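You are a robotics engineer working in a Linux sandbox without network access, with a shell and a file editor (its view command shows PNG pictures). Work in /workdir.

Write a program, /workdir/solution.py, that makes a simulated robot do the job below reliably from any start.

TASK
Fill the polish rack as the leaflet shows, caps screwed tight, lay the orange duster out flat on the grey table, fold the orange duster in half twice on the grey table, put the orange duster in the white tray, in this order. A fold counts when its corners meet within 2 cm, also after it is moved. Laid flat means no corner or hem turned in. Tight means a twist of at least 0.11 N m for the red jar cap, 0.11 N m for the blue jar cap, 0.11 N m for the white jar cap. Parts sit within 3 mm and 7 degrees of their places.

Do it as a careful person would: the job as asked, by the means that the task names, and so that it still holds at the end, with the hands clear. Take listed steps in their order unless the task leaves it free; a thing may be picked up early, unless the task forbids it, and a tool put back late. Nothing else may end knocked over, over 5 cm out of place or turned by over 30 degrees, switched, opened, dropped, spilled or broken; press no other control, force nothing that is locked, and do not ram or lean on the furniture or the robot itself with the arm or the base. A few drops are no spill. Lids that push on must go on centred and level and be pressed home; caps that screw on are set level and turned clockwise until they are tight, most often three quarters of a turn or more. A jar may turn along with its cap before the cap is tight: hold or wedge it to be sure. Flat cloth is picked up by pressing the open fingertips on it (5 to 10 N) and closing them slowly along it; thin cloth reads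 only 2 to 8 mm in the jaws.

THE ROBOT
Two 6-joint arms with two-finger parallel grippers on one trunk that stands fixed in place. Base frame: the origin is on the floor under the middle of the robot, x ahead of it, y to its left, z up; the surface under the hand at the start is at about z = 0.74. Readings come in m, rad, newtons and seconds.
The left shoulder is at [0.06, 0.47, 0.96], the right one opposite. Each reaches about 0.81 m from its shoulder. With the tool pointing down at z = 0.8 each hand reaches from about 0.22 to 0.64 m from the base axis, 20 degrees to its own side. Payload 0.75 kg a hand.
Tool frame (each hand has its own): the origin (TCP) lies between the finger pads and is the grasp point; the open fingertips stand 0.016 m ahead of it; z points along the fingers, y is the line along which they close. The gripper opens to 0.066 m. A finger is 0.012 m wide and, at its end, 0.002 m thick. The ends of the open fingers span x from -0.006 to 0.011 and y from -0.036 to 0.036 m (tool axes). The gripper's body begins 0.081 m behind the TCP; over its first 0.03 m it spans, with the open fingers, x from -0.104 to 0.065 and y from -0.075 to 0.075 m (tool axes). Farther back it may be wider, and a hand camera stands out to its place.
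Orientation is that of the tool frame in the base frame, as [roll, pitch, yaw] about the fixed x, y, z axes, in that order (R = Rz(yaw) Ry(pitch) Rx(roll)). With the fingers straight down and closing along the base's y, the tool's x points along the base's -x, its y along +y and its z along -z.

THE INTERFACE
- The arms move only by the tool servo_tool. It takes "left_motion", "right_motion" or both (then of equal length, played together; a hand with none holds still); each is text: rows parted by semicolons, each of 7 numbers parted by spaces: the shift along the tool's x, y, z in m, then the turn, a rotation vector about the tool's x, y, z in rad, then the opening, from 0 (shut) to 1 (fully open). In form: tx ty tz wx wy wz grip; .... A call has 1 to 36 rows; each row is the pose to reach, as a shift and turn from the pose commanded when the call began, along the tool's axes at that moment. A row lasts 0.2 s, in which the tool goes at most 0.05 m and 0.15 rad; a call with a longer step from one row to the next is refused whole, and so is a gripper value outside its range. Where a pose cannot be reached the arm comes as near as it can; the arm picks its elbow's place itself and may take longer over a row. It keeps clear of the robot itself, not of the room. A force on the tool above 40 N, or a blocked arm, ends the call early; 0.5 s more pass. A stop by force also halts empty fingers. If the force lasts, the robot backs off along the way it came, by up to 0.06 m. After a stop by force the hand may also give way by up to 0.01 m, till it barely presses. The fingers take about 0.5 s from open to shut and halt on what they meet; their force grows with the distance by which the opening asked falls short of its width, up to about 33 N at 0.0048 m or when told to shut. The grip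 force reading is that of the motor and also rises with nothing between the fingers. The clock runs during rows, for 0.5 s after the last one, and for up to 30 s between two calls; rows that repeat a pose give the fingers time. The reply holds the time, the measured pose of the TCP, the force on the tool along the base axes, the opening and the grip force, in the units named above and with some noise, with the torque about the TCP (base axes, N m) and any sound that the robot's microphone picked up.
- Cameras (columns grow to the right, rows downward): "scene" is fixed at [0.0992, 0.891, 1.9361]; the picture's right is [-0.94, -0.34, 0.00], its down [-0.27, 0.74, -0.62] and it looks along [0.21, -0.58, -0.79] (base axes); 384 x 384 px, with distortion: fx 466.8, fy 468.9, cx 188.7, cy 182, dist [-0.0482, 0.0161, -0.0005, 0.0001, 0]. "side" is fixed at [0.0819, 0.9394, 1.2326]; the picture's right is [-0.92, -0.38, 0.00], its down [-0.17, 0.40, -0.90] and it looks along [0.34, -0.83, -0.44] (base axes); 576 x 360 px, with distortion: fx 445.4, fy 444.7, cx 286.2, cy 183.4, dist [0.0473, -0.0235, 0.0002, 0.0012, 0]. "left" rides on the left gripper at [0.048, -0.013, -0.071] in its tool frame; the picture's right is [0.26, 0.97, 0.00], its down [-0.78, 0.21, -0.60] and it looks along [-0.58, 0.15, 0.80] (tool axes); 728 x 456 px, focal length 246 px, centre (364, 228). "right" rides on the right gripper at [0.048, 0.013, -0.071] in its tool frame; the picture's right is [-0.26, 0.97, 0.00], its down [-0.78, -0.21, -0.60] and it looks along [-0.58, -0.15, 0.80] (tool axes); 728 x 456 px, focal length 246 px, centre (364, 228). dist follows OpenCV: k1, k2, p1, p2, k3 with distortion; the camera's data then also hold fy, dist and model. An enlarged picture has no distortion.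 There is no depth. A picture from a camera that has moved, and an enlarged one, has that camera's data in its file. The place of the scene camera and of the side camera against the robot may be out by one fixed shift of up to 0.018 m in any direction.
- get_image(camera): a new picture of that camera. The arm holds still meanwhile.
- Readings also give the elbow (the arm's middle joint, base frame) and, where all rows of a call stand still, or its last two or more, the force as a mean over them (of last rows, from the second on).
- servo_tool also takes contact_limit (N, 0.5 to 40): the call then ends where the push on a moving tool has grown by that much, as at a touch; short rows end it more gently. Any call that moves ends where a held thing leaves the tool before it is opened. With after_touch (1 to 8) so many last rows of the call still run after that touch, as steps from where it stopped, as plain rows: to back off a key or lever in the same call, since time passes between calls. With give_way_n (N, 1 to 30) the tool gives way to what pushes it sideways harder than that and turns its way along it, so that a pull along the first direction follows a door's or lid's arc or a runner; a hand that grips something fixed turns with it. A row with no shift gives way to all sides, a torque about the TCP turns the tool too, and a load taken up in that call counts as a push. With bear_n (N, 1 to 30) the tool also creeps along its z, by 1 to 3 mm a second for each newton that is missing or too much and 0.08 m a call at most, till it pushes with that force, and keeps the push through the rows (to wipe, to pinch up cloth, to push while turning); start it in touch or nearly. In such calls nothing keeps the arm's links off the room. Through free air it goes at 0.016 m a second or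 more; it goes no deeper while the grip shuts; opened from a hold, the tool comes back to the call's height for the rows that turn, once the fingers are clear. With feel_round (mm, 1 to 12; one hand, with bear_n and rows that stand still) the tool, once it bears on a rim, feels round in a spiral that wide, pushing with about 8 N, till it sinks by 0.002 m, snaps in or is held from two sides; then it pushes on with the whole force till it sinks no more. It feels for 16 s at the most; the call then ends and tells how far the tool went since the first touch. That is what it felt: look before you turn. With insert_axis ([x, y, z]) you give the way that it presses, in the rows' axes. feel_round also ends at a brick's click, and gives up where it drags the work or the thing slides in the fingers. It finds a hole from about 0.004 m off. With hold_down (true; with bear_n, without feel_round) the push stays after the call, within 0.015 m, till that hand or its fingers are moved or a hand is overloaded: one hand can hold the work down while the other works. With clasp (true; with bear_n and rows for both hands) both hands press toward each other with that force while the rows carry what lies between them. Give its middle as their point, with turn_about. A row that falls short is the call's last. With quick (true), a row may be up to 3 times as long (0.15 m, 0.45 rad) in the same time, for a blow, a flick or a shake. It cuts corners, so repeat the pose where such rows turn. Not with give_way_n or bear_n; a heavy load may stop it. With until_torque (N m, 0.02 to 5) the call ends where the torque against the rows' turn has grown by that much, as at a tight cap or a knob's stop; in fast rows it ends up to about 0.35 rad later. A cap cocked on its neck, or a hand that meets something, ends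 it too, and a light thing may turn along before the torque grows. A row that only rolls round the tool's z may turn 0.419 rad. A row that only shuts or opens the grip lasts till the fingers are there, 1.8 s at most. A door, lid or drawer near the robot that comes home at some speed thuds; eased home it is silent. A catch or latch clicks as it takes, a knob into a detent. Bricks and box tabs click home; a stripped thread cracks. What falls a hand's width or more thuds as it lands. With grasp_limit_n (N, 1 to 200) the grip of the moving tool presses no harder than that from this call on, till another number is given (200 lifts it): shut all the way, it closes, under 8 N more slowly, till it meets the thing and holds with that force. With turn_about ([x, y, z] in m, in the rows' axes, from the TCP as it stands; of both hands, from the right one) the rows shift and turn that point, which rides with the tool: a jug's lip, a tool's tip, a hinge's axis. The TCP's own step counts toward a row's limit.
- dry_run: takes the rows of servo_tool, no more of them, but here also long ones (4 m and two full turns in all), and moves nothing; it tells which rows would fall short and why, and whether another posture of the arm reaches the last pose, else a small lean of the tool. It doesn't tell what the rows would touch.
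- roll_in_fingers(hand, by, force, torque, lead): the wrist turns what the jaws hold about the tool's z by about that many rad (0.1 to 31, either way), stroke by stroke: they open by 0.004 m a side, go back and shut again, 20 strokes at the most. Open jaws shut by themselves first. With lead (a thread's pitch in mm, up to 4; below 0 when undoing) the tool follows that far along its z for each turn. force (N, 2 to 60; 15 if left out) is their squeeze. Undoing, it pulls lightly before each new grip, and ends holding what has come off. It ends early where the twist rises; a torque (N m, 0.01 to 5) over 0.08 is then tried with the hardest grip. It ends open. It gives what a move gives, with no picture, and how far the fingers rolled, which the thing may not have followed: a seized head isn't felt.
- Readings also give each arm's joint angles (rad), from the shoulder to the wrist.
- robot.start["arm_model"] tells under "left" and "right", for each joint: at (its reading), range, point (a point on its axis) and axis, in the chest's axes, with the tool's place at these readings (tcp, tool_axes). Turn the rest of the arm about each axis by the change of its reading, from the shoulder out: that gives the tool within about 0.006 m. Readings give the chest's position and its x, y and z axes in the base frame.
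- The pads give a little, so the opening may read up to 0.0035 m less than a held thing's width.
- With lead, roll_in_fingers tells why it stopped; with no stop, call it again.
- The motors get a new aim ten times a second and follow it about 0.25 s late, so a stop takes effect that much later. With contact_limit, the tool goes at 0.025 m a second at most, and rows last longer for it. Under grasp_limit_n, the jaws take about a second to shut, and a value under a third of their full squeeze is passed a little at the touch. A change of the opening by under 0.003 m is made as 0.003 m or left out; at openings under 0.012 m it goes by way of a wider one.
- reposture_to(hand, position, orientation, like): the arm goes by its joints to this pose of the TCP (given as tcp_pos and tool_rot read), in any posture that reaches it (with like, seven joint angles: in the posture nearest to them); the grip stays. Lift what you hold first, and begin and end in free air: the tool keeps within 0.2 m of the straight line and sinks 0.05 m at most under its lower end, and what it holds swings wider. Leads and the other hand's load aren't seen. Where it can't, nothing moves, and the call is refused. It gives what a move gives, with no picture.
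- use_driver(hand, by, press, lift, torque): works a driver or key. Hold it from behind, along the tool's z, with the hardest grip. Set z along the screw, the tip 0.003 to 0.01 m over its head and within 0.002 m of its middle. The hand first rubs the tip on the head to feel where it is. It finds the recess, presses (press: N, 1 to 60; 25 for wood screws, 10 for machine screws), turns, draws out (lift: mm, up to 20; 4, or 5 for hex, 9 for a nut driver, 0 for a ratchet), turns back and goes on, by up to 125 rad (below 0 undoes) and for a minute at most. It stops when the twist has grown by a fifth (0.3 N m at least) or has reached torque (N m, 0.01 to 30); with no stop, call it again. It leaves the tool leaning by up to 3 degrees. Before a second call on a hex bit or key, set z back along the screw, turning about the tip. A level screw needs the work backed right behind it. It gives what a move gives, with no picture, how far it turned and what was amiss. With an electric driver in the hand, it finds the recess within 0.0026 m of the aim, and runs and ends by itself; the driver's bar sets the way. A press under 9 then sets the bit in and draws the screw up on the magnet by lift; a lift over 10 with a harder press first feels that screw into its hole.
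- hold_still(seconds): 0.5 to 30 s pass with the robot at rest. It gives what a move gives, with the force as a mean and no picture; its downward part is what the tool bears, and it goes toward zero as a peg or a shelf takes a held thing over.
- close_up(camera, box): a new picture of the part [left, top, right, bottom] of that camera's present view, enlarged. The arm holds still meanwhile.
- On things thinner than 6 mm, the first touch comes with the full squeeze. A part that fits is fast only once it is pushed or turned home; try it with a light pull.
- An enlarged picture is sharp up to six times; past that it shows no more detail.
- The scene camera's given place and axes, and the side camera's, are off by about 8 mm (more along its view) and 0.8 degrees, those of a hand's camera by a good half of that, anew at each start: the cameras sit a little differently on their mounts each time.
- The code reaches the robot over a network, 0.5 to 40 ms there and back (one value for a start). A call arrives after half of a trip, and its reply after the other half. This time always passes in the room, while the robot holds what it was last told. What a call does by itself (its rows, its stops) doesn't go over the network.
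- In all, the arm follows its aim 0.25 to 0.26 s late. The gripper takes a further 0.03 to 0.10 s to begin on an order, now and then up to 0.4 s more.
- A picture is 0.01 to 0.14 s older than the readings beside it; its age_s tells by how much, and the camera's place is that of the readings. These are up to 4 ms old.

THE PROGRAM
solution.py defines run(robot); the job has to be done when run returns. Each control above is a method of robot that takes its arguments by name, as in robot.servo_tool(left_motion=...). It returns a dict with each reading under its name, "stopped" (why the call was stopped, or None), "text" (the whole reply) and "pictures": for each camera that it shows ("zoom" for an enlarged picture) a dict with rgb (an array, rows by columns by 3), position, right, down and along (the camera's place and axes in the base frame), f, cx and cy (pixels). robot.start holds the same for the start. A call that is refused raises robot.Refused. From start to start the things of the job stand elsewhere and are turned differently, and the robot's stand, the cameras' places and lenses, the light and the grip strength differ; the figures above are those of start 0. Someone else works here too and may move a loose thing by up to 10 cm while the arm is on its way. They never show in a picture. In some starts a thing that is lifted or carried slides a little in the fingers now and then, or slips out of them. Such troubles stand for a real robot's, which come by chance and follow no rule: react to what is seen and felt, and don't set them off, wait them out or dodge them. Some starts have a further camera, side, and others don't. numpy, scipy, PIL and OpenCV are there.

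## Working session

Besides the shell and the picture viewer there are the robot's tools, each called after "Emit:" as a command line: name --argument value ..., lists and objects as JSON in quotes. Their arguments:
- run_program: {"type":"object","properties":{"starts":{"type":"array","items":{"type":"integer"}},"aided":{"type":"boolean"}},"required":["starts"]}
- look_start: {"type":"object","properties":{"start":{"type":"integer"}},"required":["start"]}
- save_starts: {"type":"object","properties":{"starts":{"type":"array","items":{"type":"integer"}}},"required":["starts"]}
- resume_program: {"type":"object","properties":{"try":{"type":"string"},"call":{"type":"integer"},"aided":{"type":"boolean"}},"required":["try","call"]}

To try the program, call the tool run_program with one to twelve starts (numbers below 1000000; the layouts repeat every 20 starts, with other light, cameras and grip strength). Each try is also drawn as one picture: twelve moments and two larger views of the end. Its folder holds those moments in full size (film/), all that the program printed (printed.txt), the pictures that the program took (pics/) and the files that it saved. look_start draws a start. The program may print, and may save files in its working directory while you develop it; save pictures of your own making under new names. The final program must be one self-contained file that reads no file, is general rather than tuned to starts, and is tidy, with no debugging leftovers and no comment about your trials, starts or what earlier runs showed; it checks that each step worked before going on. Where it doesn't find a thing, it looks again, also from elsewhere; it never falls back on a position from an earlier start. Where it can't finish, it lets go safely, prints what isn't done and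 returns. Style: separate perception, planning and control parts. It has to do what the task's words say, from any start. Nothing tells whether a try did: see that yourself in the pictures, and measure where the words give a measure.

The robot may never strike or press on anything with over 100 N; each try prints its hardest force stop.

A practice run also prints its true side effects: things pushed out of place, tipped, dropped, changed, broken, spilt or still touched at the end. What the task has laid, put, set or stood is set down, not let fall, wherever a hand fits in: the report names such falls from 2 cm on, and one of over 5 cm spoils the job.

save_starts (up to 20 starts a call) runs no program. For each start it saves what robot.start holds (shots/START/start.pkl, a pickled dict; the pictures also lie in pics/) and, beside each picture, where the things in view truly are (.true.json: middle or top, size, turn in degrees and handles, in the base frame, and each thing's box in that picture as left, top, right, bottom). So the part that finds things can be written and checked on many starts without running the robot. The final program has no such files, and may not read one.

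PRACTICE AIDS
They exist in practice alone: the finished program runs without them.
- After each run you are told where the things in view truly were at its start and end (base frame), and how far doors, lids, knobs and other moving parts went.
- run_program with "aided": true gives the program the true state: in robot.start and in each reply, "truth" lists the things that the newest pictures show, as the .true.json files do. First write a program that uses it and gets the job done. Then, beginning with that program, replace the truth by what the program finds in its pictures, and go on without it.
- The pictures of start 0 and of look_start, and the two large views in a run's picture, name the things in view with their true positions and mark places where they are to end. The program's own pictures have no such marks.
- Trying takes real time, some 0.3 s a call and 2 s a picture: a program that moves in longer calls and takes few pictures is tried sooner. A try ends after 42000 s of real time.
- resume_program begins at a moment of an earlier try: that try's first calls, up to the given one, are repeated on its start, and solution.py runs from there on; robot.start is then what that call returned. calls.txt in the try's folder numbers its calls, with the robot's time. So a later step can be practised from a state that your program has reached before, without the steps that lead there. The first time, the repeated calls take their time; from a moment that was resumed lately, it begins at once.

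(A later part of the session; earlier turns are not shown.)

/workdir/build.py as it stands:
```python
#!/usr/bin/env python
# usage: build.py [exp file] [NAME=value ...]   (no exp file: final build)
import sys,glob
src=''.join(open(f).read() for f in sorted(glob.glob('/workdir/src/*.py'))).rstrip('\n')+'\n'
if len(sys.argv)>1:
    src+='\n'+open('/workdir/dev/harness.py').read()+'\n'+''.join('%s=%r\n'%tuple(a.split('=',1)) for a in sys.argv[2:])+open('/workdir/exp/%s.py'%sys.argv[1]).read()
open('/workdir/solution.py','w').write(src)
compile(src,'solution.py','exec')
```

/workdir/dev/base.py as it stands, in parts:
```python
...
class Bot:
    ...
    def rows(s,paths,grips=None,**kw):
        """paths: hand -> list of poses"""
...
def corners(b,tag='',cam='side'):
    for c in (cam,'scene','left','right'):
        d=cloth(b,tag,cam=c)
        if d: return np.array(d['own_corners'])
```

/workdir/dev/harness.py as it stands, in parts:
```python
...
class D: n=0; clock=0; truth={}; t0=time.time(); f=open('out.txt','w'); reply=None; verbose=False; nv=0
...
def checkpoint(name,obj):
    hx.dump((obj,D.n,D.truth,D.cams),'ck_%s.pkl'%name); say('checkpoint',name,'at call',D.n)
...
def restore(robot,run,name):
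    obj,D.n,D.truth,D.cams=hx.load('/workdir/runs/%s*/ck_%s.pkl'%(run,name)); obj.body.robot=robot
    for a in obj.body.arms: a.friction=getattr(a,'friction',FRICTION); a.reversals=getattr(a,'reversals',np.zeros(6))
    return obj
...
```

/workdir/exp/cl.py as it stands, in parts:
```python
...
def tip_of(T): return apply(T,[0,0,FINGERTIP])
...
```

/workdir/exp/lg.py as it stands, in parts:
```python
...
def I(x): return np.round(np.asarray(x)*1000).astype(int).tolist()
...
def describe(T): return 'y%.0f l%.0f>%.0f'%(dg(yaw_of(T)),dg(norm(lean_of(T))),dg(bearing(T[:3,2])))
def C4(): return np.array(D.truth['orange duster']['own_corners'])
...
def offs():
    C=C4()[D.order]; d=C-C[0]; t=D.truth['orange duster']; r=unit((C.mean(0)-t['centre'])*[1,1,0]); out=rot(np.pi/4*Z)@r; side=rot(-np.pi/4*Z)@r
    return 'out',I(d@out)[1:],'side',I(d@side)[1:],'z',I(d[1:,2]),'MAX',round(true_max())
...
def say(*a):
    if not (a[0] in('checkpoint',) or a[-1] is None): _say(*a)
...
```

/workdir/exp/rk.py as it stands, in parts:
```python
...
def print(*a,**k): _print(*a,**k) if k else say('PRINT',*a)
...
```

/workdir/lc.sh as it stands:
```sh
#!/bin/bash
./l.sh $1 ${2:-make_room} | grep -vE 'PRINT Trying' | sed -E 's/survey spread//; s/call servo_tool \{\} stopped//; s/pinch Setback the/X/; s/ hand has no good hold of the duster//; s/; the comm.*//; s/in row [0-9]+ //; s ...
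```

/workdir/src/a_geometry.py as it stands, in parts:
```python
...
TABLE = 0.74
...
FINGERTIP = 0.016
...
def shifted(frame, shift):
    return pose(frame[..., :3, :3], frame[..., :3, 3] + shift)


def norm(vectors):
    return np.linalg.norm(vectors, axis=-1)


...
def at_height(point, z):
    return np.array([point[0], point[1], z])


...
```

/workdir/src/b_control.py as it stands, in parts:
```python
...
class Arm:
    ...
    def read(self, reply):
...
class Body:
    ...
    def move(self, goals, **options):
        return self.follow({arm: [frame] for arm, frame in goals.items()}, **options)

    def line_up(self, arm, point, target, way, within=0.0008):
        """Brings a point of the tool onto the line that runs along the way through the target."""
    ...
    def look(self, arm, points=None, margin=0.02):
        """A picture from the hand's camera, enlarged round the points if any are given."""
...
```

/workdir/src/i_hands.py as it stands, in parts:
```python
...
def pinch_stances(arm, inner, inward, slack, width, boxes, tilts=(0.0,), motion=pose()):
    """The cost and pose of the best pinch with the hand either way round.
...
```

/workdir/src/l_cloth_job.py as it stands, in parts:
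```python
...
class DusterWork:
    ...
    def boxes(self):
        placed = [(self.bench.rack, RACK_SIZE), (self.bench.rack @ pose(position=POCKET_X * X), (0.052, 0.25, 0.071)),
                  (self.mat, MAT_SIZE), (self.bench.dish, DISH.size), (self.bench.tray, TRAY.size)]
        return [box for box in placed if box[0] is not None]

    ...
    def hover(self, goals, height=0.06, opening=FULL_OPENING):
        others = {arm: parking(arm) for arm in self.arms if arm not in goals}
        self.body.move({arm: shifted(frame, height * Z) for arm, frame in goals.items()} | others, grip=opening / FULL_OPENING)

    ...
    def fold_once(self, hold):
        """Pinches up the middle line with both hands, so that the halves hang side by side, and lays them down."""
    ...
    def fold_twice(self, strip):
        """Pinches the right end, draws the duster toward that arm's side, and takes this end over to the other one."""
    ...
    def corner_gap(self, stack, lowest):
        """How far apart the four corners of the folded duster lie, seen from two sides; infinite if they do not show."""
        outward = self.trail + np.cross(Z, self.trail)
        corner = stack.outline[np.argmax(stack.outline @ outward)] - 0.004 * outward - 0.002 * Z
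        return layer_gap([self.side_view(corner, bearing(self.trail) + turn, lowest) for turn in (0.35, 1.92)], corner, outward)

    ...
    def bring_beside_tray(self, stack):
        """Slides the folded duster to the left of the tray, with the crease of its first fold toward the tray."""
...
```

```bash
cd /workdir && grep -h "call servo_tool" runs/124*/out.txt runs/122*/out.txt runs/116*/out.txt | grep -v "left the tool" | sed 's/(the readings are from after the stop)//; s/; the commanded.*//; s/call servo_tool//; s/the force on the tool passed its limit//' | cut -c1-130; grep -B3 -A3 "^\[596\|^\[782" runs/124_start628/out.txt | cut -c1-110; ls runs/124_start628 | head -30 | tr '\n' ' '; sed -n '276,277p' runs/124_start628/calls.txt | cut -c1-200; sed -n '/^class Body/,$p' src/b_control.py
```

```text
[713 1681s/3400]    {} stopped in row 5 (right hand):  at 40 N 
[806 1898s/3834]    {} stopped in row 10 (left hand):  at 40 N 
[795 1863s/3754]    {} stopped in row 22 (left hand):  at 46 N 
[867 2051s/4204]    {} stopped in row 6 (left hand):  at 40 N 
[789 1910s/3893]    {} stopped in row 14 (left hand):  at 40 N 
[277 653s/1239]    {} stopped in row 8 (left hand):  at 52 N  (hand on the other arm)
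[596 1434s/2863]    {} stopped in row 12 (right hand): the arm was blocked
[597 1436s/2872]    {} stopped in row 7 (right hand):  at 40 N 
[782 1896s/3869]    {} stopped in row 4 (right hand): the arm was blocked (hand on the other arm)
[505 1161s/2277]    {} stopped in row 11 (left hand):  at 40 N 
[1337 3180s/6099]    {} stopped in row 6 (left hand):  at 40 N 
[799 1836s/3616]    {} stopped in row 11 (left hand):  at 40 N 
[666 1539s/3039]    {} stopped in row 14 (left hand):  at 40 N 
[769 1759s/3443]    {'grasp_limit_n': 200} stopped in row 4 (right hand):  at 60 N 
[210 328s/433]    {'until_torque': 0.12} stopped in row 12 (left hand): the torque grew by the amount asked
[311 494s/660]    {'until_torque': 0.12} stopped in row 9 (left hand): the torque grew by the amount asked
[209 330s/438]    {'until_torque': 0.12} stopped in row 9 (left hand): the torque grew by the amount asked
[237 369s/500]    {'bear_n': 6, 'feel_round': 3, 'insert_axis': [-0.027996341476750387, -0.08047388193963718, 0.9963634674101025]}
[239 371s/507]    {'until_torque': 0.12} stopped in row 6 (left hand): the torque grew by the amount asked
[317 510s/694]    {'until_torque': 0.12} stopped in row 8 (left hand): the torque grew by the amount asked
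[720 1374s/2540]    {} stopped in row 5 (right hand):  at 40 N 
[205 323s/429]    {'until_torque': 0.12} stopped in row 16 (left hand): the torque grew by the amount asked
[259 412s/557]    {'until_torque': 0.12} stopped in row 10 (left hand): the torque grew by the amount asked
[358 559s/734]    {'until_torque': 0.12} stopped in row 13 (left hand): the torque grew by the amount asked
[1470 2967s/5629]    {} stopped in row 10 (left hand):  at 40 N 
[212 324s/427]    {'until_torque': 0.12} stopped in row 12 (left hand): the torque grew by the amount asked
[265 404s/538]    {'until_torque': 0.12} stopped in row 17 (left hand): the torque grew by the amount asked
[316 487s/647]    {'until_torque': 0.12} stopped in row 17 (left hand): the torque grew by the amount asked
[99 188s/240]    {'bear_n': 6, 'feel_round': 3, 'insert_axis': [0.03299401082611982, 0.026575042770065293, 0.9991021781336357]} st
[215 344s/465]    {'until_torque': 0.12} stopped in row 14 (left hand): the torque grew by the amount asked
[265 433s/591]    {'until_torque': 0.12} stopped in row 17 (left hand): the torque grew by the amount asked
[326 532s/721]    {'until_torque': 0.12} stopped in row 9 (left hand): the torque grew by the amount asked
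[243 378s/480]    {'until_torque': 0.12} stopped in row 11 (left hand): the torque grew by the amount asked
[260 397s/500]    {'until_torque': 0.12} stopped in row 3 (left hand): the torque grew by the amount asked
[314 485s/619]    {'until_torque': 0.12} stopped in row 11 (left hand): the torque grew by the amount asked
[368 569s/735]    {'until_torque': 0.12} stopped in row 8 (left hand): the torque grew by the amount asked
[426 638s/822]    {'bear_n': 6, 'feel_round': 3, 'insert_axis': [0.1839465335280412, 0.038906887681129446, 0.9821659365371951]} st
[209 335s/446]    {'until_torque': 0.12} stopped in row 10 (left hand): the torque grew by the amount asked
[264 421s/566]    {'until_torque': 0.12} stopped in row 7 (left hand): the torque grew by the amount asked
[317 506s/680]    {'until_torque': 0.12} stopped in row 7 (left hand): the torque grew by the amount asked
[104 191s/236]    {'bear_n': 6, 'feel_round': 3, 'insert_axis': [0.023997696066354286, 0.003591611228961712, 0.9997055621093074]} 
[207 326s/437]    {'until_torque': 0.12} stopped in row 17 (left hand): the torque grew by the amount asked
[265 419s/567]    {'until_torque': 0.12} stopped in row 11 (left hand): the torque grew by the amount asked
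[315 497s/667]    {'until_torque': 0.12} stopped in row 8 (left hand): the torque grew by the amount asked
[226 353s/469]    {'until_torque': 0.12} stopped in row 11 (left hand): the torque grew by the amount asked
[276 438s/589]    {'until_torque': 0.12} stopped in row 17 (left hand): the torque grew by the amount asked
[331 526s/704]    {'until_torque': 0.12} stopped in row 6 (left hand): the torque grew by the amount asked
[255 410s/510]    {'until_torque': 0.12} stopped in row 17 (left hand): the torque grew by the amount asked
[326 534s/665]    {'until_torque': 0.12} stopped in row 9 (left hand): the torque grew by the amount asked
[378 618s/785]    {'until_torque': 0.12} stopped in row 8 (left hand): the torque grew by the amount asked
[262 444s/575]    {'until_torque': 0.12} stopped in row 16 (left hand): the torque grew by the amount asked
[203 318s/430]    {'until_torque': 0.12} stopped in row 19 (left hand): the torque grew by the amount asked
[253 398s/542]    {'until_torque': 0.12} stopped in row 15 (left hand): the torque grew by the amount asked
[304 478s/651]    {'until_torque': 0.12} stopped in row 14 (left hand): the torque grew by the amount asked
[349 536s/733]    {} stopped in row 1 (left hand):  at 40 N 
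[1458 2852s/5603]    {} stopped in row 5 (left hand): the arm was blocked
[581 1401s/2787] PRINT Trying again, as the right hand has no good hold of the duster.
[589 1416s/2819] survey ('spread', 'a0.24')
[595 1431s/2848] pinch [3.2, 6.5]
[596 1434s/2863]   call servo_tool {} stopped in row 12 (right hand): the arm was blocked; the commanded pose 
[596 1434s/2863] PRINT Trying again, as a move with the duster was cut short.
[597 1436s/2872]   call servo_tool {} stopped in row 7 (right hand): the force on the tool passed its limit at
[604 1453s/2891] survey ('spread', 'a0.39')
[610 1471s/2941] pinch [8.7, 8.0]
--
[777 1888s/3850] pinch [3.4, 4.0]
[778 1890s/3859]   call servo_tool {} stopped in row 5 (left hand): the held thing left the tool; the commande
[778 1890s/3859] PRINT Trying again, as the left hand has no good hold of the duster.
[782 1896s/3869]   call servo_tool {} stopped in row 4 (right hand): the arm was blocked (hand on the other ar
[786 1904s/3876] survey ('spread', 'a0.45')
[791 1920s/3909] pinch [4.0, 3.0]
[800 1944s/3960] survey ('spread', 'a0.40')
calls.txt ck_sp1062.pkl ck_sp409.pkl ck_sp523.pkl ck_sp661.pkl ck_sp842.pkl ck_sp89.pkl ck_sp917.pkl film.png moves.txt out.txt printed.txt rec.txt solution.py v 276 650.9 s servo_tool
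277 653.2 s servo_tool
class Body:
    """Both arms: turns poses into the robot's calls and keeps the readings up to date."""

    def __init__(self, robot):
        self.robot = robot
        self.left, self.right = self.arms = [Arm(side, robot.start) for side in ("left", "right")]

    def call(self, control, **arguments):
        try:
            reply = getattr(self.robot, control)(**arguments)
        except self.robot.Refused as refusal:
            raise Setback(f"{control} was refused: {refusal}") from refusal
        if "left_tcp_pos" in reply:
            for arm in self.arms:
                arm.read(reply)
        return reply

    def servo(self, rows, **options):
        """Plays rows of seven numbers, given for each arm; steps that are too long are halved."""
        tables = np.array([[[0, 0, 0, 0, 0, 0, arm.grip], *table] for arm, table in rows.items()])
        while True:
            steps = np.diff(tables, axis=1)
            long = np.flatnonzero(np.any((norm(steps[..., :3]) > 0.049) | (norm(steps[..., 3:6]) > 0.147), axis=0))
            if not len(long):
                break
            tables = np.insert(tables, long + 1, tables[:, long] + steps[:, long] / 2, axis=1)
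        motions = {arm.side + "_motion": "; ".join(" ".join(f"{value:.5f}" for value in row) for row in table[1:])
                   for arm, table in zip(rows, tables)}
        aims = [arm.inverse(arm.forward(arm.joints + arm.lag) @ nudge(table[-1])) for arm, table in zip(rows, tables)]
        reply = self.call("servo_tool", **motions, **options)
        for arm, table, aim in zip(rows, tables, aims):
            arm.grip = table[-1, 6]
            arm.lag = np.zeros(6) if reply["stopped"] or arm.joints[4] < 0.1 else wrap(aim - arm.joints)
        return reply

    def play(self, routes, grip=None, rest=0, pressing=False, **options):
        """Follows joint routes; returns why the robot stopped early, if it did."""
        while len(next(iter(routes.values()))):
            count = min(arm.rows_for_one_call(route) for arm, route in routes.items())
            rows, moves = {}, {}
            for arm, route in routes.items():
                leads = arm.lead(route[:count])
                origin = inv(arm.forward(arm.joints + arm.lag))
                steps = [origin @ arm.forward(joints) for joints in route[:count] + leads]
                steps += steps[-1:] * (rest if count == len(route) else 0)
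                rows[arm] = [[*step[:3, 3], *rotvec(step[:3, :3]), arm.grip if grip is None else grip] for step in steps]
                moves[arm] = arm.joints, arm.lag, route[count - 1], leads[-1]
            stopped = self.servo(rows, **options)["stopped"]
            if stopped:
                return stopped
            for arm in [] if pressing else routes:
                arm.note_arrival(*moves[arm])
            routes = {arm: route[count:] for arm, route in routes.items()}
        return None

    def trace(self, routes, speed=0.19, turn_rate=0.6, **options):
        """Follows joint routes of uneven steps at an even pace, all arms in step."""
        times = np.r_[0, np.cumsum(np.max([arm.durations(route, speed, turn_rate) for arm, route in routes.items()], axis=0) + 0.01)]
        moments = np.linspace(0, times[-1], int(times[-1] / ROW_SECONDS) + 2)[1:]
        return self.play({arm: interp1d(times, [arm.joints, *route], axis=0)(moments) for arm, route in routes.items()}, **options)

    def follow(self, paths, speed=0.19, turn_rate=0.6, **options):
        """Takes each arm through its list of poses, all arms in step."""
        count = 1
        for arm, frames in paths.items():
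            if not all(arm.reaches(frame, -0.02, np.pi) for frame in frames):
                raise Setback(f"the {arm.side} hand cannot reach {np.round(frames[-1][:3, 3], 3)}")
            seconds = 6 * arm.durations(arm.route(frames, 6 * len(frames)), speed, turn_rate).max()
            count = max(count, int(np.ceil(seconds / ROW_SECONDS)))
        return self.play({arm: arm.route(frames, count * len(frames)) for arm, frames in paths.items()}, **options)

    def move(self, goals, **options):
        return self.follow({arm: [frame] for arm, frame in goals.items()}, **options)

    def line_up(self, arm, point, target, way, within=0.0008):
        """Brings a point of the tool onto the line that runs along the way through the target."""
        for _ in range(4):
            miss = target - apply(arm.tool, point)
            across = miss - miss @ way * way
            if norm(across) < within:
                return
            self.move({arm: arm.aimed(point, target - miss + across, way)}, rest=1)

    def creep(self, arm, point, target, way, gaps):
        """Takes a point of the tool along the way to a target, pausing at the gaps; returns how far it fell short."""
        for gap in gaps:
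            if (target - apply(arm.tool, point)) @ way > gap + 0.001:
                self.move({arm: arm.aimed(point, target - gap * way, way)}, speed=0.03, rest=1)
            if (target - apply(arm.tool, point)) @ way > gap + 0.007:
                break
        return (target - apply(arm.tool, point)) @ way

    def stir_down(self, arm, point, target):
        """Lowers a point of the tool to a target in small circles, so that it does not stick on a chamfer."""
        start, goal = arm.joints, arm.solve(arm.aimed(point, target, -Z))
        route = []
        for k, share in enumerate(np.linspace(0, 1, MOST_ROWS - 1)[1:]):
            frame = arm.true_tool(start + share * (goal - start), arm.errors)
            offset = 0.0018 * heading(0.4 * np.pi * k) * (share < 1)
            route.append(arm.solve(arm.swung(frame, point, apply(frame, point) + offset)))
        self.play({arm: np.array(route)}, rest=1, pressing=True)
        return (apply(arm.tool, point) - target)[2]

    def warm_up(self, arm):
        """Moves to and fro a little, from which the arm learns its joints' friction."""
        for shift in [[0.006, 0.008, 0.012], [-0.006, -0.008, -0.012]] * 3:
            self.move({arm: shifted(arm.tool, shift)}, speed=0.03, rest=1)

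    def feel_in(self, arm):
        """Presses straight down and feels round until the held thing sinks into the hole under it."""
        axis = [float(value) for value in -arm.reported[2, :3]]
        self.servo({arm: [[0, 0, 0, 0, 0, 0, arm.grip]] * 3}, bear_n=6, feel_round=3, insert_axis=axis)
        arm.lag = np.zeros(6)

    def roll(self, arm, angle, lead=0.0, pace=0.14, **options):
        """Rolls the tool clockwise, advancing by `lead` for each radian; returns whether the robot stopped it."""
        angles = np.linspace(0, angle, int(abs(angle) / pace) + 2)[1:]
        return bool(self.servo({arm: [[0, 0, lead * turn, 0, 0, turn, arm.grip] for turn in angles]}, **options)["stopped"])

    def set_grip(self, arms, opening, rows=2, **options):
        """Moves only the fingers, to an opening in metres."""
        grip = float(np.clip(opening / FULL_OPENING, 0, 1))
        return self.servo({arm: [[0, 0, 0, 0, 0, 0, grip]] * rows for arm in arms}, **options)

    def look(self, arm, points=None, margin=0.02):
        """A picture from the hand's camera, enlarged round the points if any are given."""
        if points is None:
            picture = self.call("get_image", camera=arm.side)["pictures"][arm.side]
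        else:
            box = zoom_box(arm.tool @ arm.true_mount(arm.errors), points, margin)
            picture = self.call("close_up", camera=arm.side, box=box)["pictures"]["zoom"]
        return View(picture, arm)
```

```bash
cd /workdir && grep -n "hand_gap" src/*.py; sed -n '/^def hand_gap/,/^def /p;/^def parking/,/^def /p' src/h_plan.py; sed -n '/def view_of/,/def [a-z_]*(self/p' src/j_job.py; sed -n '/def clear_hands/,/^class/p' src/j_job.py; sed -n '/    def route/,/    def /p' src/b_control.py; grep -c "other arm" runs/1[12]*/out.txt | grep -v ":0"; grep -l "other arm" runs/120*/*.txt
```

```text
def parking(arm):
    """Where a hand waits, high up and to its own side."""
    place = arm.shoulder + [0.22, -0.06 * arm.sense, 0.1]
    return pose(downward(arm.bearing_to(place)), place)


def looking_at(arm, target, turn, distance):
    def view_of(self, arm, points, side=None):
        """A picture of the points from one hand, with the other one out of the way."""
        goals = {arm: vantage(arm, points, side)}
        for other in set(self.body.arms) - {arm}:
            if min(norm(other.tool[:3, 3] - place) for place in (goals[arm][:3, 3], np.mean(points, axis=0))) < 0.38:
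                goals[other] = parking(other)
        self.body.move(goals, grip=1, rest=1)
        return self.body.look(arm)

    def clear_hands(self):
    def clear_hands(self):
        """Lifts the hands and parks them, open."""
        for arm in self.body.arms:
            with contextlib.suppress(Setback):
                lift = max(0, TABLE + 0.15 - arm.tool[2, 3])
                self.body.move({arm: nearest_reachable(arm, shifted(arm.tool, lift * Z))}, speed=0.1, grip=1)
                self.body.move({arm: parking(arm)})

    def search_rack(self, arm):
        for y, lean in ((0.35, 0.45), (0.35, 0.2), (0.15, 0.45), (0.55, 0.45), (0.35, 0.7), (-0.05, 0.6)):
            self.body.move({arm: pose(downward(0, lean), [0.36, y, TABLE + 0.28])}, grip=1, rest=2)
            guess = RACK.guesses(self.body.look(arm), [0.5, y, MAT], 0.28)[0]
            rack = RACK.spot(self.body.look(arm, apply(guess, RACK_OUTLINE), 0.04), guess)
            if rack is not None:
                self.rack = rack_pose(*rack[:2, 3], bearing(rack[:3, 0]))
                return
        raise Setback("the rack was not found")

    def locate(self, pattern, place, reach=0.19):
        """Finds the dish or the tray within reach of a place, and measures it from over its middle."""
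        for side, shift in itertools.product((None, Y), ([0, 0, 0], [0, 0.1, 0], [0, -0.1, 0], [-0.1, 0, 0])):
            centre = at_height(place, TABLE) + shift
            frame = find_tray(self.view_of(self.body.right, centre + pattern.box(0.05), side), pattern, centre, 0.2)
            if frame is not None and norm((frame[:3, 3] - place)[:2]) < reach:
                frame = find_tray(self.view_of(self.body.right, apply(frame, pattern.box(0.015)), side), pattern, frame[:3, 3], 0.11)
                if frame is not None:
                    return frame
        raise Setback(f"the {pattern.name} was not found")

    def sight(self, arm, pattern, frames, free, sightings):
        """Views a pattern from many postures; tells whether one set of the arm's errors explains nearly all views."""
        misfit, earlier = [], len(sightings)
        for tool in calibration_poses(arm, pattern, frames[pattern], 10 if pattern is RACK else 7):
            if arm.reaches(tool, 0):
                self.body.move({arm: tool}, rest=3)
                view = self.body.look(arm, apply(frames[pattern], pattern.marks), 0.025 if len(sightings) > 2 else 0.06)
                frame = pattern.spot(view, frames[pattern])
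                if frame is not None:
                    sightings.append((view, pattern, view.project(apply(frame, pattern.marks))))
                    misfit = calibrate(arm, sightings, frames, free)
        return len(sightings) - earlier >= (7 if pattern is RACK else 4) and np.sort(misfit)[-2] < 1.5

    def prepare_left(self):
        left, right = self.body.arms
        self.body.move({right: parking(right)})
        for _ in range(3):
            self.search_rack(left)
            frames = {RACK: self.rack}
            if self.sight(left, RACK, frames, RACK, []):
                self.rack = frames[RACK]
                return
        raise Setback("the left arm could not be calibrated")

    def prepare_right(self):
        """The rack ties the right arm to the left one, and the dish gives it its height over the table."""
        left, right = self.body.arms
        for _ in range(3):
            self.body.move({left: parking(left)})
            frames, sightings = {RACK: self.rack}, []
            if self.sight(right, RACK, frames, None, sightings):
                frames[DISH] = self.locate(DISH, right.shoulder + [0.35, 0.17, 0], 0.35)
                if self.sight(right, DISH, frames, DISH, sightings):
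                    self.dish = frames[DISH]
                    self.body.move({right: parking(right)})
                    return
            self.body.move({right: parking(right)})
            self.search_rack(left)
        raise Setback("the right arm could not be calibrated")


    def route(self, frames, count):
        """Joint readings for `count` even steps through the frames, along straight lines where the wrist allows it."""
        frames, ends, route = [self.tool, *frames], [self.joints, *map(self.solve, frames)], []
        for progress in np.linspace(0, len(frames) - 1, count + 1)[1:]:
            k = min(int(progress), len(frames) - 2)
            a, b, share = frames[k], frames[k + 1], progress - k
            joints = ends[k] + share * (ends[k + 1] - ends[k])
            if min(ends[k][4], ends[k + 1][4]) > 0.45 and abs(ends[k + 1][3] - ends[k][3]) < 1.0:
                turn = rot(rotvec(turning(a[:3, 2], b[:3, 2])) * share) @ a[:3, :3]
                joints[:5] = self.solve(pose(turn, a[:3, 3] + share * (b[:3, 3] - a[:3, 3])))[:5]
            route.append(np.clip(joints, np.minimum(self.low, self.joints), self.high))
        return np.array(route)

    def durations(self, route, speed, turn_rate):
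runs/124_start628/out.txt:2
```

```bash
cd /workdir && cat src/g_corners.py; ls runs/122_start629/ck_st*; sed -n 1,14p exp/j2.py | cut -c1-200; grep -n "^FINGER\|^TRAY\|^DISH\|^THICK\|^SIDE" src/*.py
```

```text
def edge_support(field, angle, *stretches):
    """How well an edge runs from each pixel at an angle, anticlockwise from the right, in the weakest of some stretches."""
    way, supports = np.array([np.cos(angle), -np.sin(angle)]), []
    agreement = field @ line_vectors(way[None])[0].astype(np.float32)
    for near, far in stretches:
        line = 20 + np.linspace(near, far, 24)[:, None] * way
        columns, rows = np.maximum(1 - np.abs(line.T[..., None] - np.arange(41)), 0)
        supports.append(cv2.filter2D(agreement, -1, rows.T @ columns / len(line)))
    return np.min(supports, axis=0)


def band_ends(colours, seen):
    """The right ends of hems in a picture of 0.25 mm pixels, and how likely each is to be real.

    A hem shows as a band, more strongly coloured than the cloth's faces, whose lower edge meets its end at an angle.
    """
    shades = np.log(cv2.GaussianBlur(colours, (0, 0), 0.8) + 0.05)
    slopes = cv2.Sobel(shades, -1, 1, 0) + 1j * cv2.Sobel(shades, -1, 0, 1)
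    power = (np.abs(slopes) ** 2).mean(axis=2)
    lines = 2 * (slopes ** 2).mean(axis=2) / (power + cv2.dilate(power, np.ones((3, 3))) + 0.013)
    field = np.dstack([lines.real, lines.imag]).astype(np.float32)
    ends = {a: edge_support(field, np.radians(a), (2.5, 6), (6, 10), (8, 13)) - ((a - 92) / 90) ** 2 for a in range(60, 131, 10)}
    lower = {b: edge_support(field, np.radians(b), (3, 9), (9, 17)) + 0.1 for b in range(140, 231, 10)}
    angles = [(a, b) for a in ends for b in lower if 70 <= b - a <= 120]
    fits = np.array([0.8 * np.minimum(ends[a], lower[b]) + 0.1 * (ends[a] + lower[b]) for a, b in angles])
    fit = fits.max(axis=0) * cv2.erode(seen.astype(np.uint8), np.ones((21, 21)), borderValue=0)
    found = []
    for row, column in zip(*np.nonzero((fit == cv2.dilate(fit, np.ones((9, 9)))) & (fit > 0.35))):
        a, b = np.radians(angles[fits[:, row, column].argmax()])
        axes = np.array([[np.cos(b), -np.sin(b)], [np.cos(a), -np.sin(a)]])
        band, above, below, beyond = (pixels(shades, np.mgrid[u:u + length, v:v + height].T @ axes + [column + 0.5, row + 0.5]).mean(axis=(0, 1))
                                      for u, length, v, height in ((4, 18, 4, 8), (4, 16, 19, 4), (2, 14, -6, 4), (-6, 4, 3, 9)))
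        evidence = 10 * fit[row, column] + (12 * band - 2 * above - 5 * beyond) @ [1, 0, -1] + 1.3 * np.tanh((band - below).sum()) - 16.5
        if evidence > -3 and orangeness(np.exp(band) - 0.05, 1) > 0:
            found.append([*([column, row] + 8 * axes[1]), 1 / (1 + np.exp(-evidence))])
    found = np.reshape(found, (-1, 3))
    return found[:, :2], found[:, 2]


def hem_ends(view, corner, outward):
    """The lines of sight to the ends of the hems that face the camera at a corner of the folded duster, and their likelihoods."""
    across = unit(np.cross(Z, view.eye - corner))
    axes = 0.00025 * np.array([across * np.sign(across @ outward), -Z])
    origin = corner - [160, 160] @ axes
    points = origin + np.mgrid[:280, :280].T @ axes
    places, likelihoods = band_ends((view.colours(points) / view.white()).astype(np.float32), view.sees(points))
    return origin + places @ axes - view.eye, likelihoods


def layer_corners(views, sights):
    """The points at which lines of sight from two views meet, four at the most; one view may be a little too high or low."""
    (rays_a, likely_a), (rays_b, likely_b), (eye_a, eye_b) = *sights, (view.eye for view in views)
    crossing = np.cross(rays_a[:, None], rays_b)[..., 2:]
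    on_a = eye_a + rays_a[:, None] * np.cross(eye_b - eye_a, rays_b)[:, 2:] / crossing
    on_b = eye_b + rays_b * np.cross(eye_b - eye_a, rays_a)[:, None, 2:] / crossing
    best = 0.0, np.zeros((0, 3))
    for offset in np.arange(-0.005, 0.0051, 0.0005):
        merits = np.sqrt(np.outer(likely_a, likely_b)) / (1 + (((on_a - on_b)[..., 2] - offset) / 0.0015) ** 4)
        pairs = sorted(zip(*linear_sum_assignment(merits, maximize=True)), key=lambda pair: -merits[pair])[:4]
        total = sum(merits[pair] for pair in pairs) - (offset / 0.008) ** 2
        if total > best[0]:
            best = total, np.reshape([on_a[pair] for pair in pairs if merits[pair] > 0.2], (-1, 3))
    return best[1]


def layer_gap(views, corner, outward):
    """The greatest level distance between the corners of the folded duster's layers.

    It is infinite unless all four corners show, three of them in both views. What only one view shows counts with a margin.
    """
    sights = [hem_ends(view, corner, outward) for view in views]
    corners, clear = layer_corners(views, sights), [rays[likelihoods > 0.6] for rays, likelihoods in sights]
    if len(corners) < 3 or max(map(len, [corners, *clear])) < 4:
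        return np.inf
    groups = [corners] + [rays * (1 if len(corners) == 4 else 1.1) for rays in clear]
    return max(norm((points[:, None] - points)[..., :2]).max(initial=0) for points in groups)


TH,LIN,UZ,DEP,ENDL,SPINE,HIGH,OFF=.75,.025,.014,.003,.75,1,1,0
exec(open('/workdir/exp/lg.py').read())
def peek(w,tag):
    snap(w.body,'scene',tip_of(w.right.tool)+.04*w.trail,.12); say(tag,offs(),float(mm(w.right.opening)),'F',w.right.force)
def scoop(w,stack):
    arm,t=w.right,w.trail; crease=at_height(stack.edge(stack.centre-SIDE/4*t+OFF*np.cross(Z,t),t),TABLE); c,s=np.cos(TH),np.sin(TH)
    def tip(reach,gap,z=0): return crease+(reach+gap/2*c)*t+(z+gap/2*s)*Z
    W=.056; frame=cheapest({arm:pinch_stances(arm,tip(-.008,W)+W/2*t,t,0,W,w.boxes(),0,(TH,))})[0][arm]; say(describe(frame))
    w.hover({arm:frame},.05,W); w.body.move({arm:shifted(frame,.012*Z)},speed=.08,rest=1); w.body.line_up(arm,FINGERTIP*Z,tip_of(frame),-Z,.0015)
    low=shifted(frame,-DEP*Z); w.body.move({arm:low},speed=.04,rest=1,pressing=True); say('low',I(tip_of(arm.tool)-tip_of(frame)))
    g=UZ/s; steps=[(tip(r,gap)-tip(-.008,W),gap) for r,gap in zip(np.linspace(-.008,LIN,8)[1:],np.linspace(W,g,8)[1:])]
    steps+=[(steps[-1][0]+(g-.009)/2*(c*t+s*Z),0)]*3
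    rows=[[*(low[:3,:3].T@d),0,0,0,gap/FULL_OPENING] for d,gap in steps]
    w.body.servo({arm:rows[:7]+rows[6:7]},grasp_limit_n=FULL_FORCE)
src/a_geometry.py:25:FINGERTIP = 0.016
src/c_views.py:9:FINGER = np.array([[17, 6.5, 3], [-22, 12, 24], [-30, 13, 35], [-40, 14, 42], [-56, 16, 42]]) / 1000
src/f_table.py:12:DISH = tray_pattern("dish", (0.21, 0.24, 0.03), 0.016, [0.0021], 2, lambda red, green, blue: np.clip(4 * (blue - red) / (blue + red), 0, 1))
src/f_table.py:13:TRAY = tray_pattern("tray", (0.215, 0.215, 0.025), 0.008, [0, 0.004], 4,
src/g_cloth.py:5:SIDE = 0.27
src/g_cloth.py:6:THICKNESS = 0.004ls: cannot access 'runs/122_start629/ck_st*': No such file or directory
```

```bash
cd /workdir && ls runs/122_start629 | tr '\n' ' '; echo; ls runs/*/ck_staged* 2>/dev/null | head -30 | tr '\n' ' '; echo; ls runs/*/v/*.ins 2>/dev/null | cut -c1-8 | uniq -c; ls runs/124_start626/v | wc -l; du -sh runs data dev
```

```text
calls.txt ck_flat1000.pkl ck_flat1147.pkl ck_flat127.pkl ck_flat285.pkl ck_flat594.pkl ck_flat880.pkl ck_sp1075.pkl ck_sp225.pkl ck_sp368.pkl ck_sp676.pkl ck_sp78.pkl ck_sp939.pkl film.png moves.txt out.txt printed.txt rec.txt solution.py v 
runs/095_start504/ck_staged532.pkl runs/100_start524/ck_staged741.pkl runs/100_start531/ck_staged1079.pkl runs/100_start533/ck_staged754.pkl runs/100_start533/ck_staged961.pkl runs/101_start432/ck_staged229.pkl runs/110_start432/ck_staged245.pkl 
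      1 runs/110
     51 runs/111
      1 runs/117
      1 runs/118
      2 runs/119
     20 runs/120
77
31G	runs
1.3M	devdu: cannot access 'data': No such file or directory
```

```bash
cd /workdir && ls; ls -la runs/110_start432/ck_staged245.pkl runs/122_start629/ck_flat127.pkl; ./build.py && cmp solution.py dev/final_v120.py && echo src intact; grep -l "restore(" exp/*.py | tail -3; cat dev/hx.py | head -30; sed -n '/^class Spread/,/def /p' src/g_cloth.py | head; sed -n '/def __init__/,/def [a-z]/p' src/g_cloth.py | head -24
```

```text
build.py
dev
exp
l.sh
lc.sh
o.sh
pics
runs
shots
solution.py
src
start0
view
-rw-r--r-- 1 agent agent 11201560 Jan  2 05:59 runs/110_start432/ck_staged245.pkl
-rw-r--r-- 1 agent agent  1072745 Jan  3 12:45 runs/122_start629/ck_flat127.pkl
src intact
exp/z1.py
exp/z2.py
exp/z3.py
# pickling of objects whose classes live in the concatenated source
import pickle,glob,io,numpy as np
G={}
def _get(k): return G[k]
def rebind(w):
    for p,q in zip(w.parts,G['leaflet_parts']()): p.form=q.form
    return w
def _new(name): c=G[name]; return c.__new__(c)
class P(pickle.Pickler):
    def reducer_override(s,o):
        c=type(o)
        for k in ('JAR','CAP','BLOCK','RACK','DISH','TRAY'):
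            if o is G.get(k): return _get,(k,)
        if G.get(c.__name__) is c and c.__module__==G['__name__']:
            d={k:v for k,v in o.__dict__.items() if k!='robot'}
            if c.__name__=='View': d['rgb']=d['rgb'].astype(np.float16)
            return _new,(c.__name__,),d,None,None,_set
        return NotImplemented
def _set(o,d):
    if 'rgb' in d: d['rgb']=d['rgb'].astype(np.float32)
    o.__dict__.update(d)
def dump(o,f): P(open(f,'wb')).dump(o)
def load(f): return pickle.load(open(glob.glob(f)[0],'rb'))
def source(g):
    global G
    exec(compile(''.join(open(f).read() for f in sorted(glob.glob('/workdir/src/*.py'))),'src','exec'),g); G=g
    np.set_printoptions(precision=2,suppress=True,linewidth=220)
class Spread:
    """The duster's outline, as far as all the views agree on it."""

    def __init__(self, views, z=TABLE + THICKNESS):
    def __init__(self, views, z=TABLE + THICKNESS):
        self.chart = chart = Chart((0.15, -0.7), (0.85, 0.6), z, 0.0015)
        seen = np.array([view.sees(chart.points, 0.02) for view in views])
        orange = np.array([orangeness(view.colours(chart.points), view.white()) > 0 for view in views]) & seen
        mask = (orange.any(axis=0) & (orange == seen).all(axis=0)).astype(np.uint8)
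        mask = cv2.morphologyEx(cv2.morphologyEx(mask, cv2.MORPH_CLOSE, np.ones((3, 3))), cv2.MORPH_OPEN, np.ones((3, 3)))
        contours, _ = cv2.findContours(mask, cv2.RETR_EXTERNAL, cv2.CHAIN_APPROX_NONE)
        contour = max(contours, key=cv2.contourArea, default=np.zeros((1, 1, 2), np.int32))
        self.area = cv2.contourArea(contour) * chart.cell ** 2
        self.outline = evenly_spaced(chart.place(contour[:, 0]))
        self.mask = cv2.drawContours(np.zeros_like(mask), [contour], -1, 1, cv2.FILLED)
        self.centre = chart.points[self.mask > 0].mean(axis=0)
        blind = cv2.dilate((~seen.any(axis=0)).astype(np.uint8), np.ones((7, 7)))
        self.unseen = self.outline[pixels(blind, chart.cells(self.outline) + 0.5) > 0]

    def at(self, index):
```

```bash
cd /workdir && cat > exp/k1.py <<'EOF'
# pushing the corners that stand out with the side of the shut fingers
exec(open('/workdir/exp/lg.py').read())
_lc=layer_corners
def layer_corners(*a): D.corners=_lc(*a); return D.corners
def full(w):
    C=C4()[D.order]; o=np.cross(Z,w.trail); return 'abs',I((C[0]-D.c0)@np.array([o,w.trail,Z]).T),*offs()
def jog(w,point,inward,depth,tilt=.45):
    for arm in sorted(w.arms,key=lambda a:norm(a.shoulder-point)):
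        try: options=pinch_stances(arm,at_height(point-.012*inward,TABLE+.003),inward,0,0,w.boxes(),(tilt,)); break
        except Setback: pass
    f=min(options,key=lambda o:o[0])[1]; say(arm.side,describe(f))
    w.hover({arm:f},.05,0); w.body.move({arm:f},speed=.06,rest=1); w.body.line_up(arm,FINGERTIP*Z,tip_of(f),inward,.0015)
    for d in depth:
        w.body.move({arm:shifted(f,(.009+d)*inward)},speed=.03,rest=1); at=I(tip_of(arm.tool)-tip_of(f)); w.body.look(arm); say(' in',d,at,*full(w))
        w.body.move({arm:f},speed=.03,rest=3); w.body.look(arm); say(' off',*full(w))
    w.hover({arm:f},.06)
def main(robot):
    w=restore(robot,RUN,CK); D.order=w.order
    if CK.startswith('flat'):
        stack=w.bring_beside_tray(w.fold_twice(w.fold_once(w.sp))); w.corner_gap(stack,.35); w.corners=D.corners; stack.chart=stack.mask=None; w.sp=stack; checkpoint('gate',w)
    stack=w.sp; D.stage='shove'; D.c0=C4()[D.order][0]; o=np.cross(Z,w.trail); say(I((w.corners-w.corners[0])@np.array([o,w.trail,Z]).T),*full(w))
    jog(w,w.corners[np.argmax(w.corners@o)]-.005*w.trail,-o,[.004,.008,.012,.016,.022])
    w.corner_gap(stack,.35)
EOF
./build.py k1 RUN=122_start629 CK=flat127 && sync
```

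```text
(no output)
```

Emit:
resume_program --try "122_start629" --call 127 --aided true

```text
start 629: the program ran to its end; ended at 462 s after 101 calls; force stops 0; side effects: none; picture: runs/125_start629/film.png
truly, at the start (base frame, m): coarse compound jar middle [0.485, 0.348, 0.773], turned -90.0 degrees; fine compound jar middle [0.485, 0.286, 0.773], turned -90.0 degrees; finish compound jar middle [0.485, 0.41, 0.773], turned -90.0 degrees; rough sanding block middle [0.45, 0.193, 0.774], turned -90.0 degrees; smooth sanding block middle [0.361, 0.422, 0.768], turned 2.0 degrees; red jar cap middle [0.415, 0.286, 0.753], turned 90.0 degrees; blue jar cap middle [0.424, 0.406, 0.753], turned -121.0 degrees; white jar cap middle [0.415, 0.348, 0.753], turned 90.0 degrees; orange duster middle [0.411, -0.347, 0.764], its own corners [[0.425, -0.328, 0.747], [0.483, -0.409, 0.75], [0.461, -0.313, 0.789], [0.321, -0.234, 0.782]], 32% lying open; grey table top [0.648, -0.005, 0.74], turned -90.0 degrees; linen tray top [0.708, -0.368, 0.744], turned -101.0 degrees; hard rubber board middle [0.51, 0.305, 0.743], turned -90.0 degrees; blue dish middle [0.439, -0.354, 0.755], turned -91.0 degrees; beech polish rack middle [0.58, 0.305, 0.759], turned -90.0 degrees
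truly, at the end (base frame, m): coarse compound jar middle [0.485, 0.348, 0.773], turned -90.0 degrees; fine compound jar middle [0.485, 0.286, 0.773], turned -90.0 degrees; finish compound jar middle [0.485, 0.41, 0.773], turned -90.0 degrees; rough sanding block middle [0.45, 0.193, 0.774], turned -90.0 degrees; smooth sanding block middle [0.361, 0.422, 0.768], turned 2.0 degrees; red jar cap middle [0.415, 0.286, 0.753], turned 90.0 degrees; blue jar cap middle [0.424, 0.406, 0.753], turned -121.0 degrees; white jar cap middle [0.415, 0.348, 0.753], turned 90.0 degrees; orange duster middle [0.588, -0.086, 0.752], its own corners [[0.539, -0.018, 0.743], [0.536, -0.009, 0.746], [0.53, -0.01, 0.752], [0.546, -0.009, 0.765]], 28% lying open; grey table top [0.648, -0.005, 0.74], turned -90.0 degrees; linen tray top [0.676, -0.359, 0.744], turned -97.0 degrees; blue dish middle [0.439, -0.354, 0.755], turned -91.0 degrees; hard rubber board middle [0.51, 0.305, 0.743], turned -90.0 degrees; beech polish rack middle [0.58, 0.305, 0.759], turned -90.0 degrees; white tray middle [0.676, -0.359, 0.752], turned -97.0 degrees
```

```bash
cd /workdir && cp dev/final_v120.py solution.py; cut -c1-170 runs/125*/out.txt
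```

```text
[133 293s/455] pinch [4.1, 3.9]
[142 313s/508] survey ('f1', 'a0.52', 'L', [10, 7, 3], 'R', [0, 6, 17])
[147 328s/550] pinch [8.0]
[151 339s/594] far_left_corner ([22, -17], 87, 6.7)
[159 353s/630] survey ('f2', 'a0.27', 'out', [7, 11, -4], 'side', [11, 10, 12], 'z', [1, 8, 21], 'MAX', 15)
[177 385s/662] slide ('tray', [-32, 13], 'miss', [-2, -2])
[187 408s/712] survey ('shove', 'a0.26', 'out', [5, 10, -5], 'side', [9, 9, 9], 'z', [2, 9, 22], 'MAX', 15)
[195 422s/725] GAP shove 16.5 true 15.1
[195 422s/725] [[0, 0, 0], [10, 1, -19], [16, -1, -13]] abs [0, 0, 0] out [5, 10, -5] side [9, 9, 9] z [2, 9, 22] MAX 15
[195 422s/725] right y83 l26>6
[201 430s/735]  in 0.004 [12, 0, -2] abs [0, 0, 0] out [5, 8, -5] side [9, 9, 9] z [2, 9, 22] MAX 13
[203 432s/740]  off abs [0, 0, 0] out [5, 9, -5] side [9, 9, 9] z [2, 9, 22] MAX 14
[205 433s/743]  in 0.008 [16, -3, -1] abs [-1, 0, 0] out [6, 6, -5] side [9, 9, 10] z [3, 9, 21] MAX 11
[207 435s/747]  off abs [0, 0, 0] out [6, 8, -5] side [10, 9, 9] z [2, 8, 22] MAX 13
[209 436s/751]  in 0.012 [19, -2, 0] abs [-3, 0, 0] out [5, 5, -3] side [9, 9, 10] z [2, 9, 21] MAX 10
[211 438s/756]  off abs [-1, 0, 0] out [6, 8, -5] side [10, 9, 10] z [3, 9, 22] MAX 13
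[213 440s/760]  in 0.016 [24, -3, 1] abs [-7, 1, 0] out [4, 4, -3] side [8, 7, 9] z [2, 9, 31] MAX 9
[215 442s/766]  off abs [-4, 1, 0] out [7, 8, -4] side [9, 7, 10] z [3, 9, 22] MAX 13
[217 444s/770]  in 0.022 [29, -3, 2] abs [-11, 1, 0] out [3, 3, -5] side [9, 8, 9] z [3, 9, 35] MAX 11
[219 446s/776]  off abs [-7, 2, 0] out [5, 8, -5] side [9, 7, 11] z [4, 9, 22] MAX 14
[228 462s/793] GAP shove 15.3 true 16.0
```

```bash
cd /workdir
cat > dev/t88.py <<'EOF'
import sys; sys.path.insert(0,'/workdir/dev'); from t52 import *
np.set_printoptions(precision=1,suppress=True,linewidth=200)
for run in sys.argv[1:]:
  for k in('shove','tow'):
    V=np.array([[r['gap_'+k],1000*offs(r[k])[2]] for r in rows(run) if 'gap_'+k in r and k in r]).reshape(-1,2)
    if not len(V): continue
    ok=(V[:,0]<90)&(V[:,1]<24); e=V[ok,0]-V[ok,1]
    print(run,k,len(V),'inf',(V[:,0]>90).sum(),'of good',((V[:,0]>90)&(V[:,1]<19)).sum(),'/',(V[:,1]<19).sum(),'good rejected',((V[:,0]>19)&(V[:,1]<19)).sum(),'err',np.percentile(e,[0,5,16,50,84,95,100]))
    print('   accepted<20:',[tuple(v) for v in V[(V[:,0]<20)&(V[:,1]>19.5)].round(1).tolist()],'of',(V[:,0]<20).sum())
EOF
python dev/t88.py 116 122
```

```text
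116 shove 72 inf 0 of good 0 / 45 good rejected 3 err [-3.3 -1.2 -0.6 -0.   0.5  1.1  1.9]
   accepted<20: [(19.9, 34.4), (19.5, 19.7), (15.0, 40.3), (18.6, 20.6), (16.3, 19.6)] of 51
116 tow 60 inf 1 of good 0 / 33 good rejected 3 err [-2.9 -0.9 -0.5  0.1  0.6  1.2  3.8]
   accepted<20: [(19.7, 20.2), (18.9, 19.6), (19.6, 20.0), (20.0, 19.7), (19.0, 21.9)] of 40
122 shove 65 inf 3 of good 1 / 34 good rejected 7 err [-0.9 -0.6 -0.3  0.4  1.9 16.9 25.8]
   accepted<20: [(19.5, 20.4)] of 32
122 tow 41 inf 3 of good 1 / 16 good rejected 2 err [-1.  -0.7 -0.5  0.1  1.   3.2  4.3]
   accepted<20: [(17.9, 25.8), (19.3, 20.2)] of 16
```

```bash
cd /workdir && python - <<'EOF'
exec(open('dev/ed.py').read())
import inspect; print(open('dev/ed.py').read())
EOF
```

```text
def sub(f,a,b):
    f='/workdir/src/'+f+'.py' if '/' not in f else f
    s=open(f).read(); assert s.count(a)==1,(s.count(a),a); open(f,'w').write(s.replace(a,b))
def between(f,a,b,new):
    f='/workdir/src/'+f+'.py' if '/' not in f else f
    s=open(f).read(); i=s.index(a); j=s.index(b,i+1) if b else len(s); open(f,'w').write(s[:i]+new+s[j:])
```

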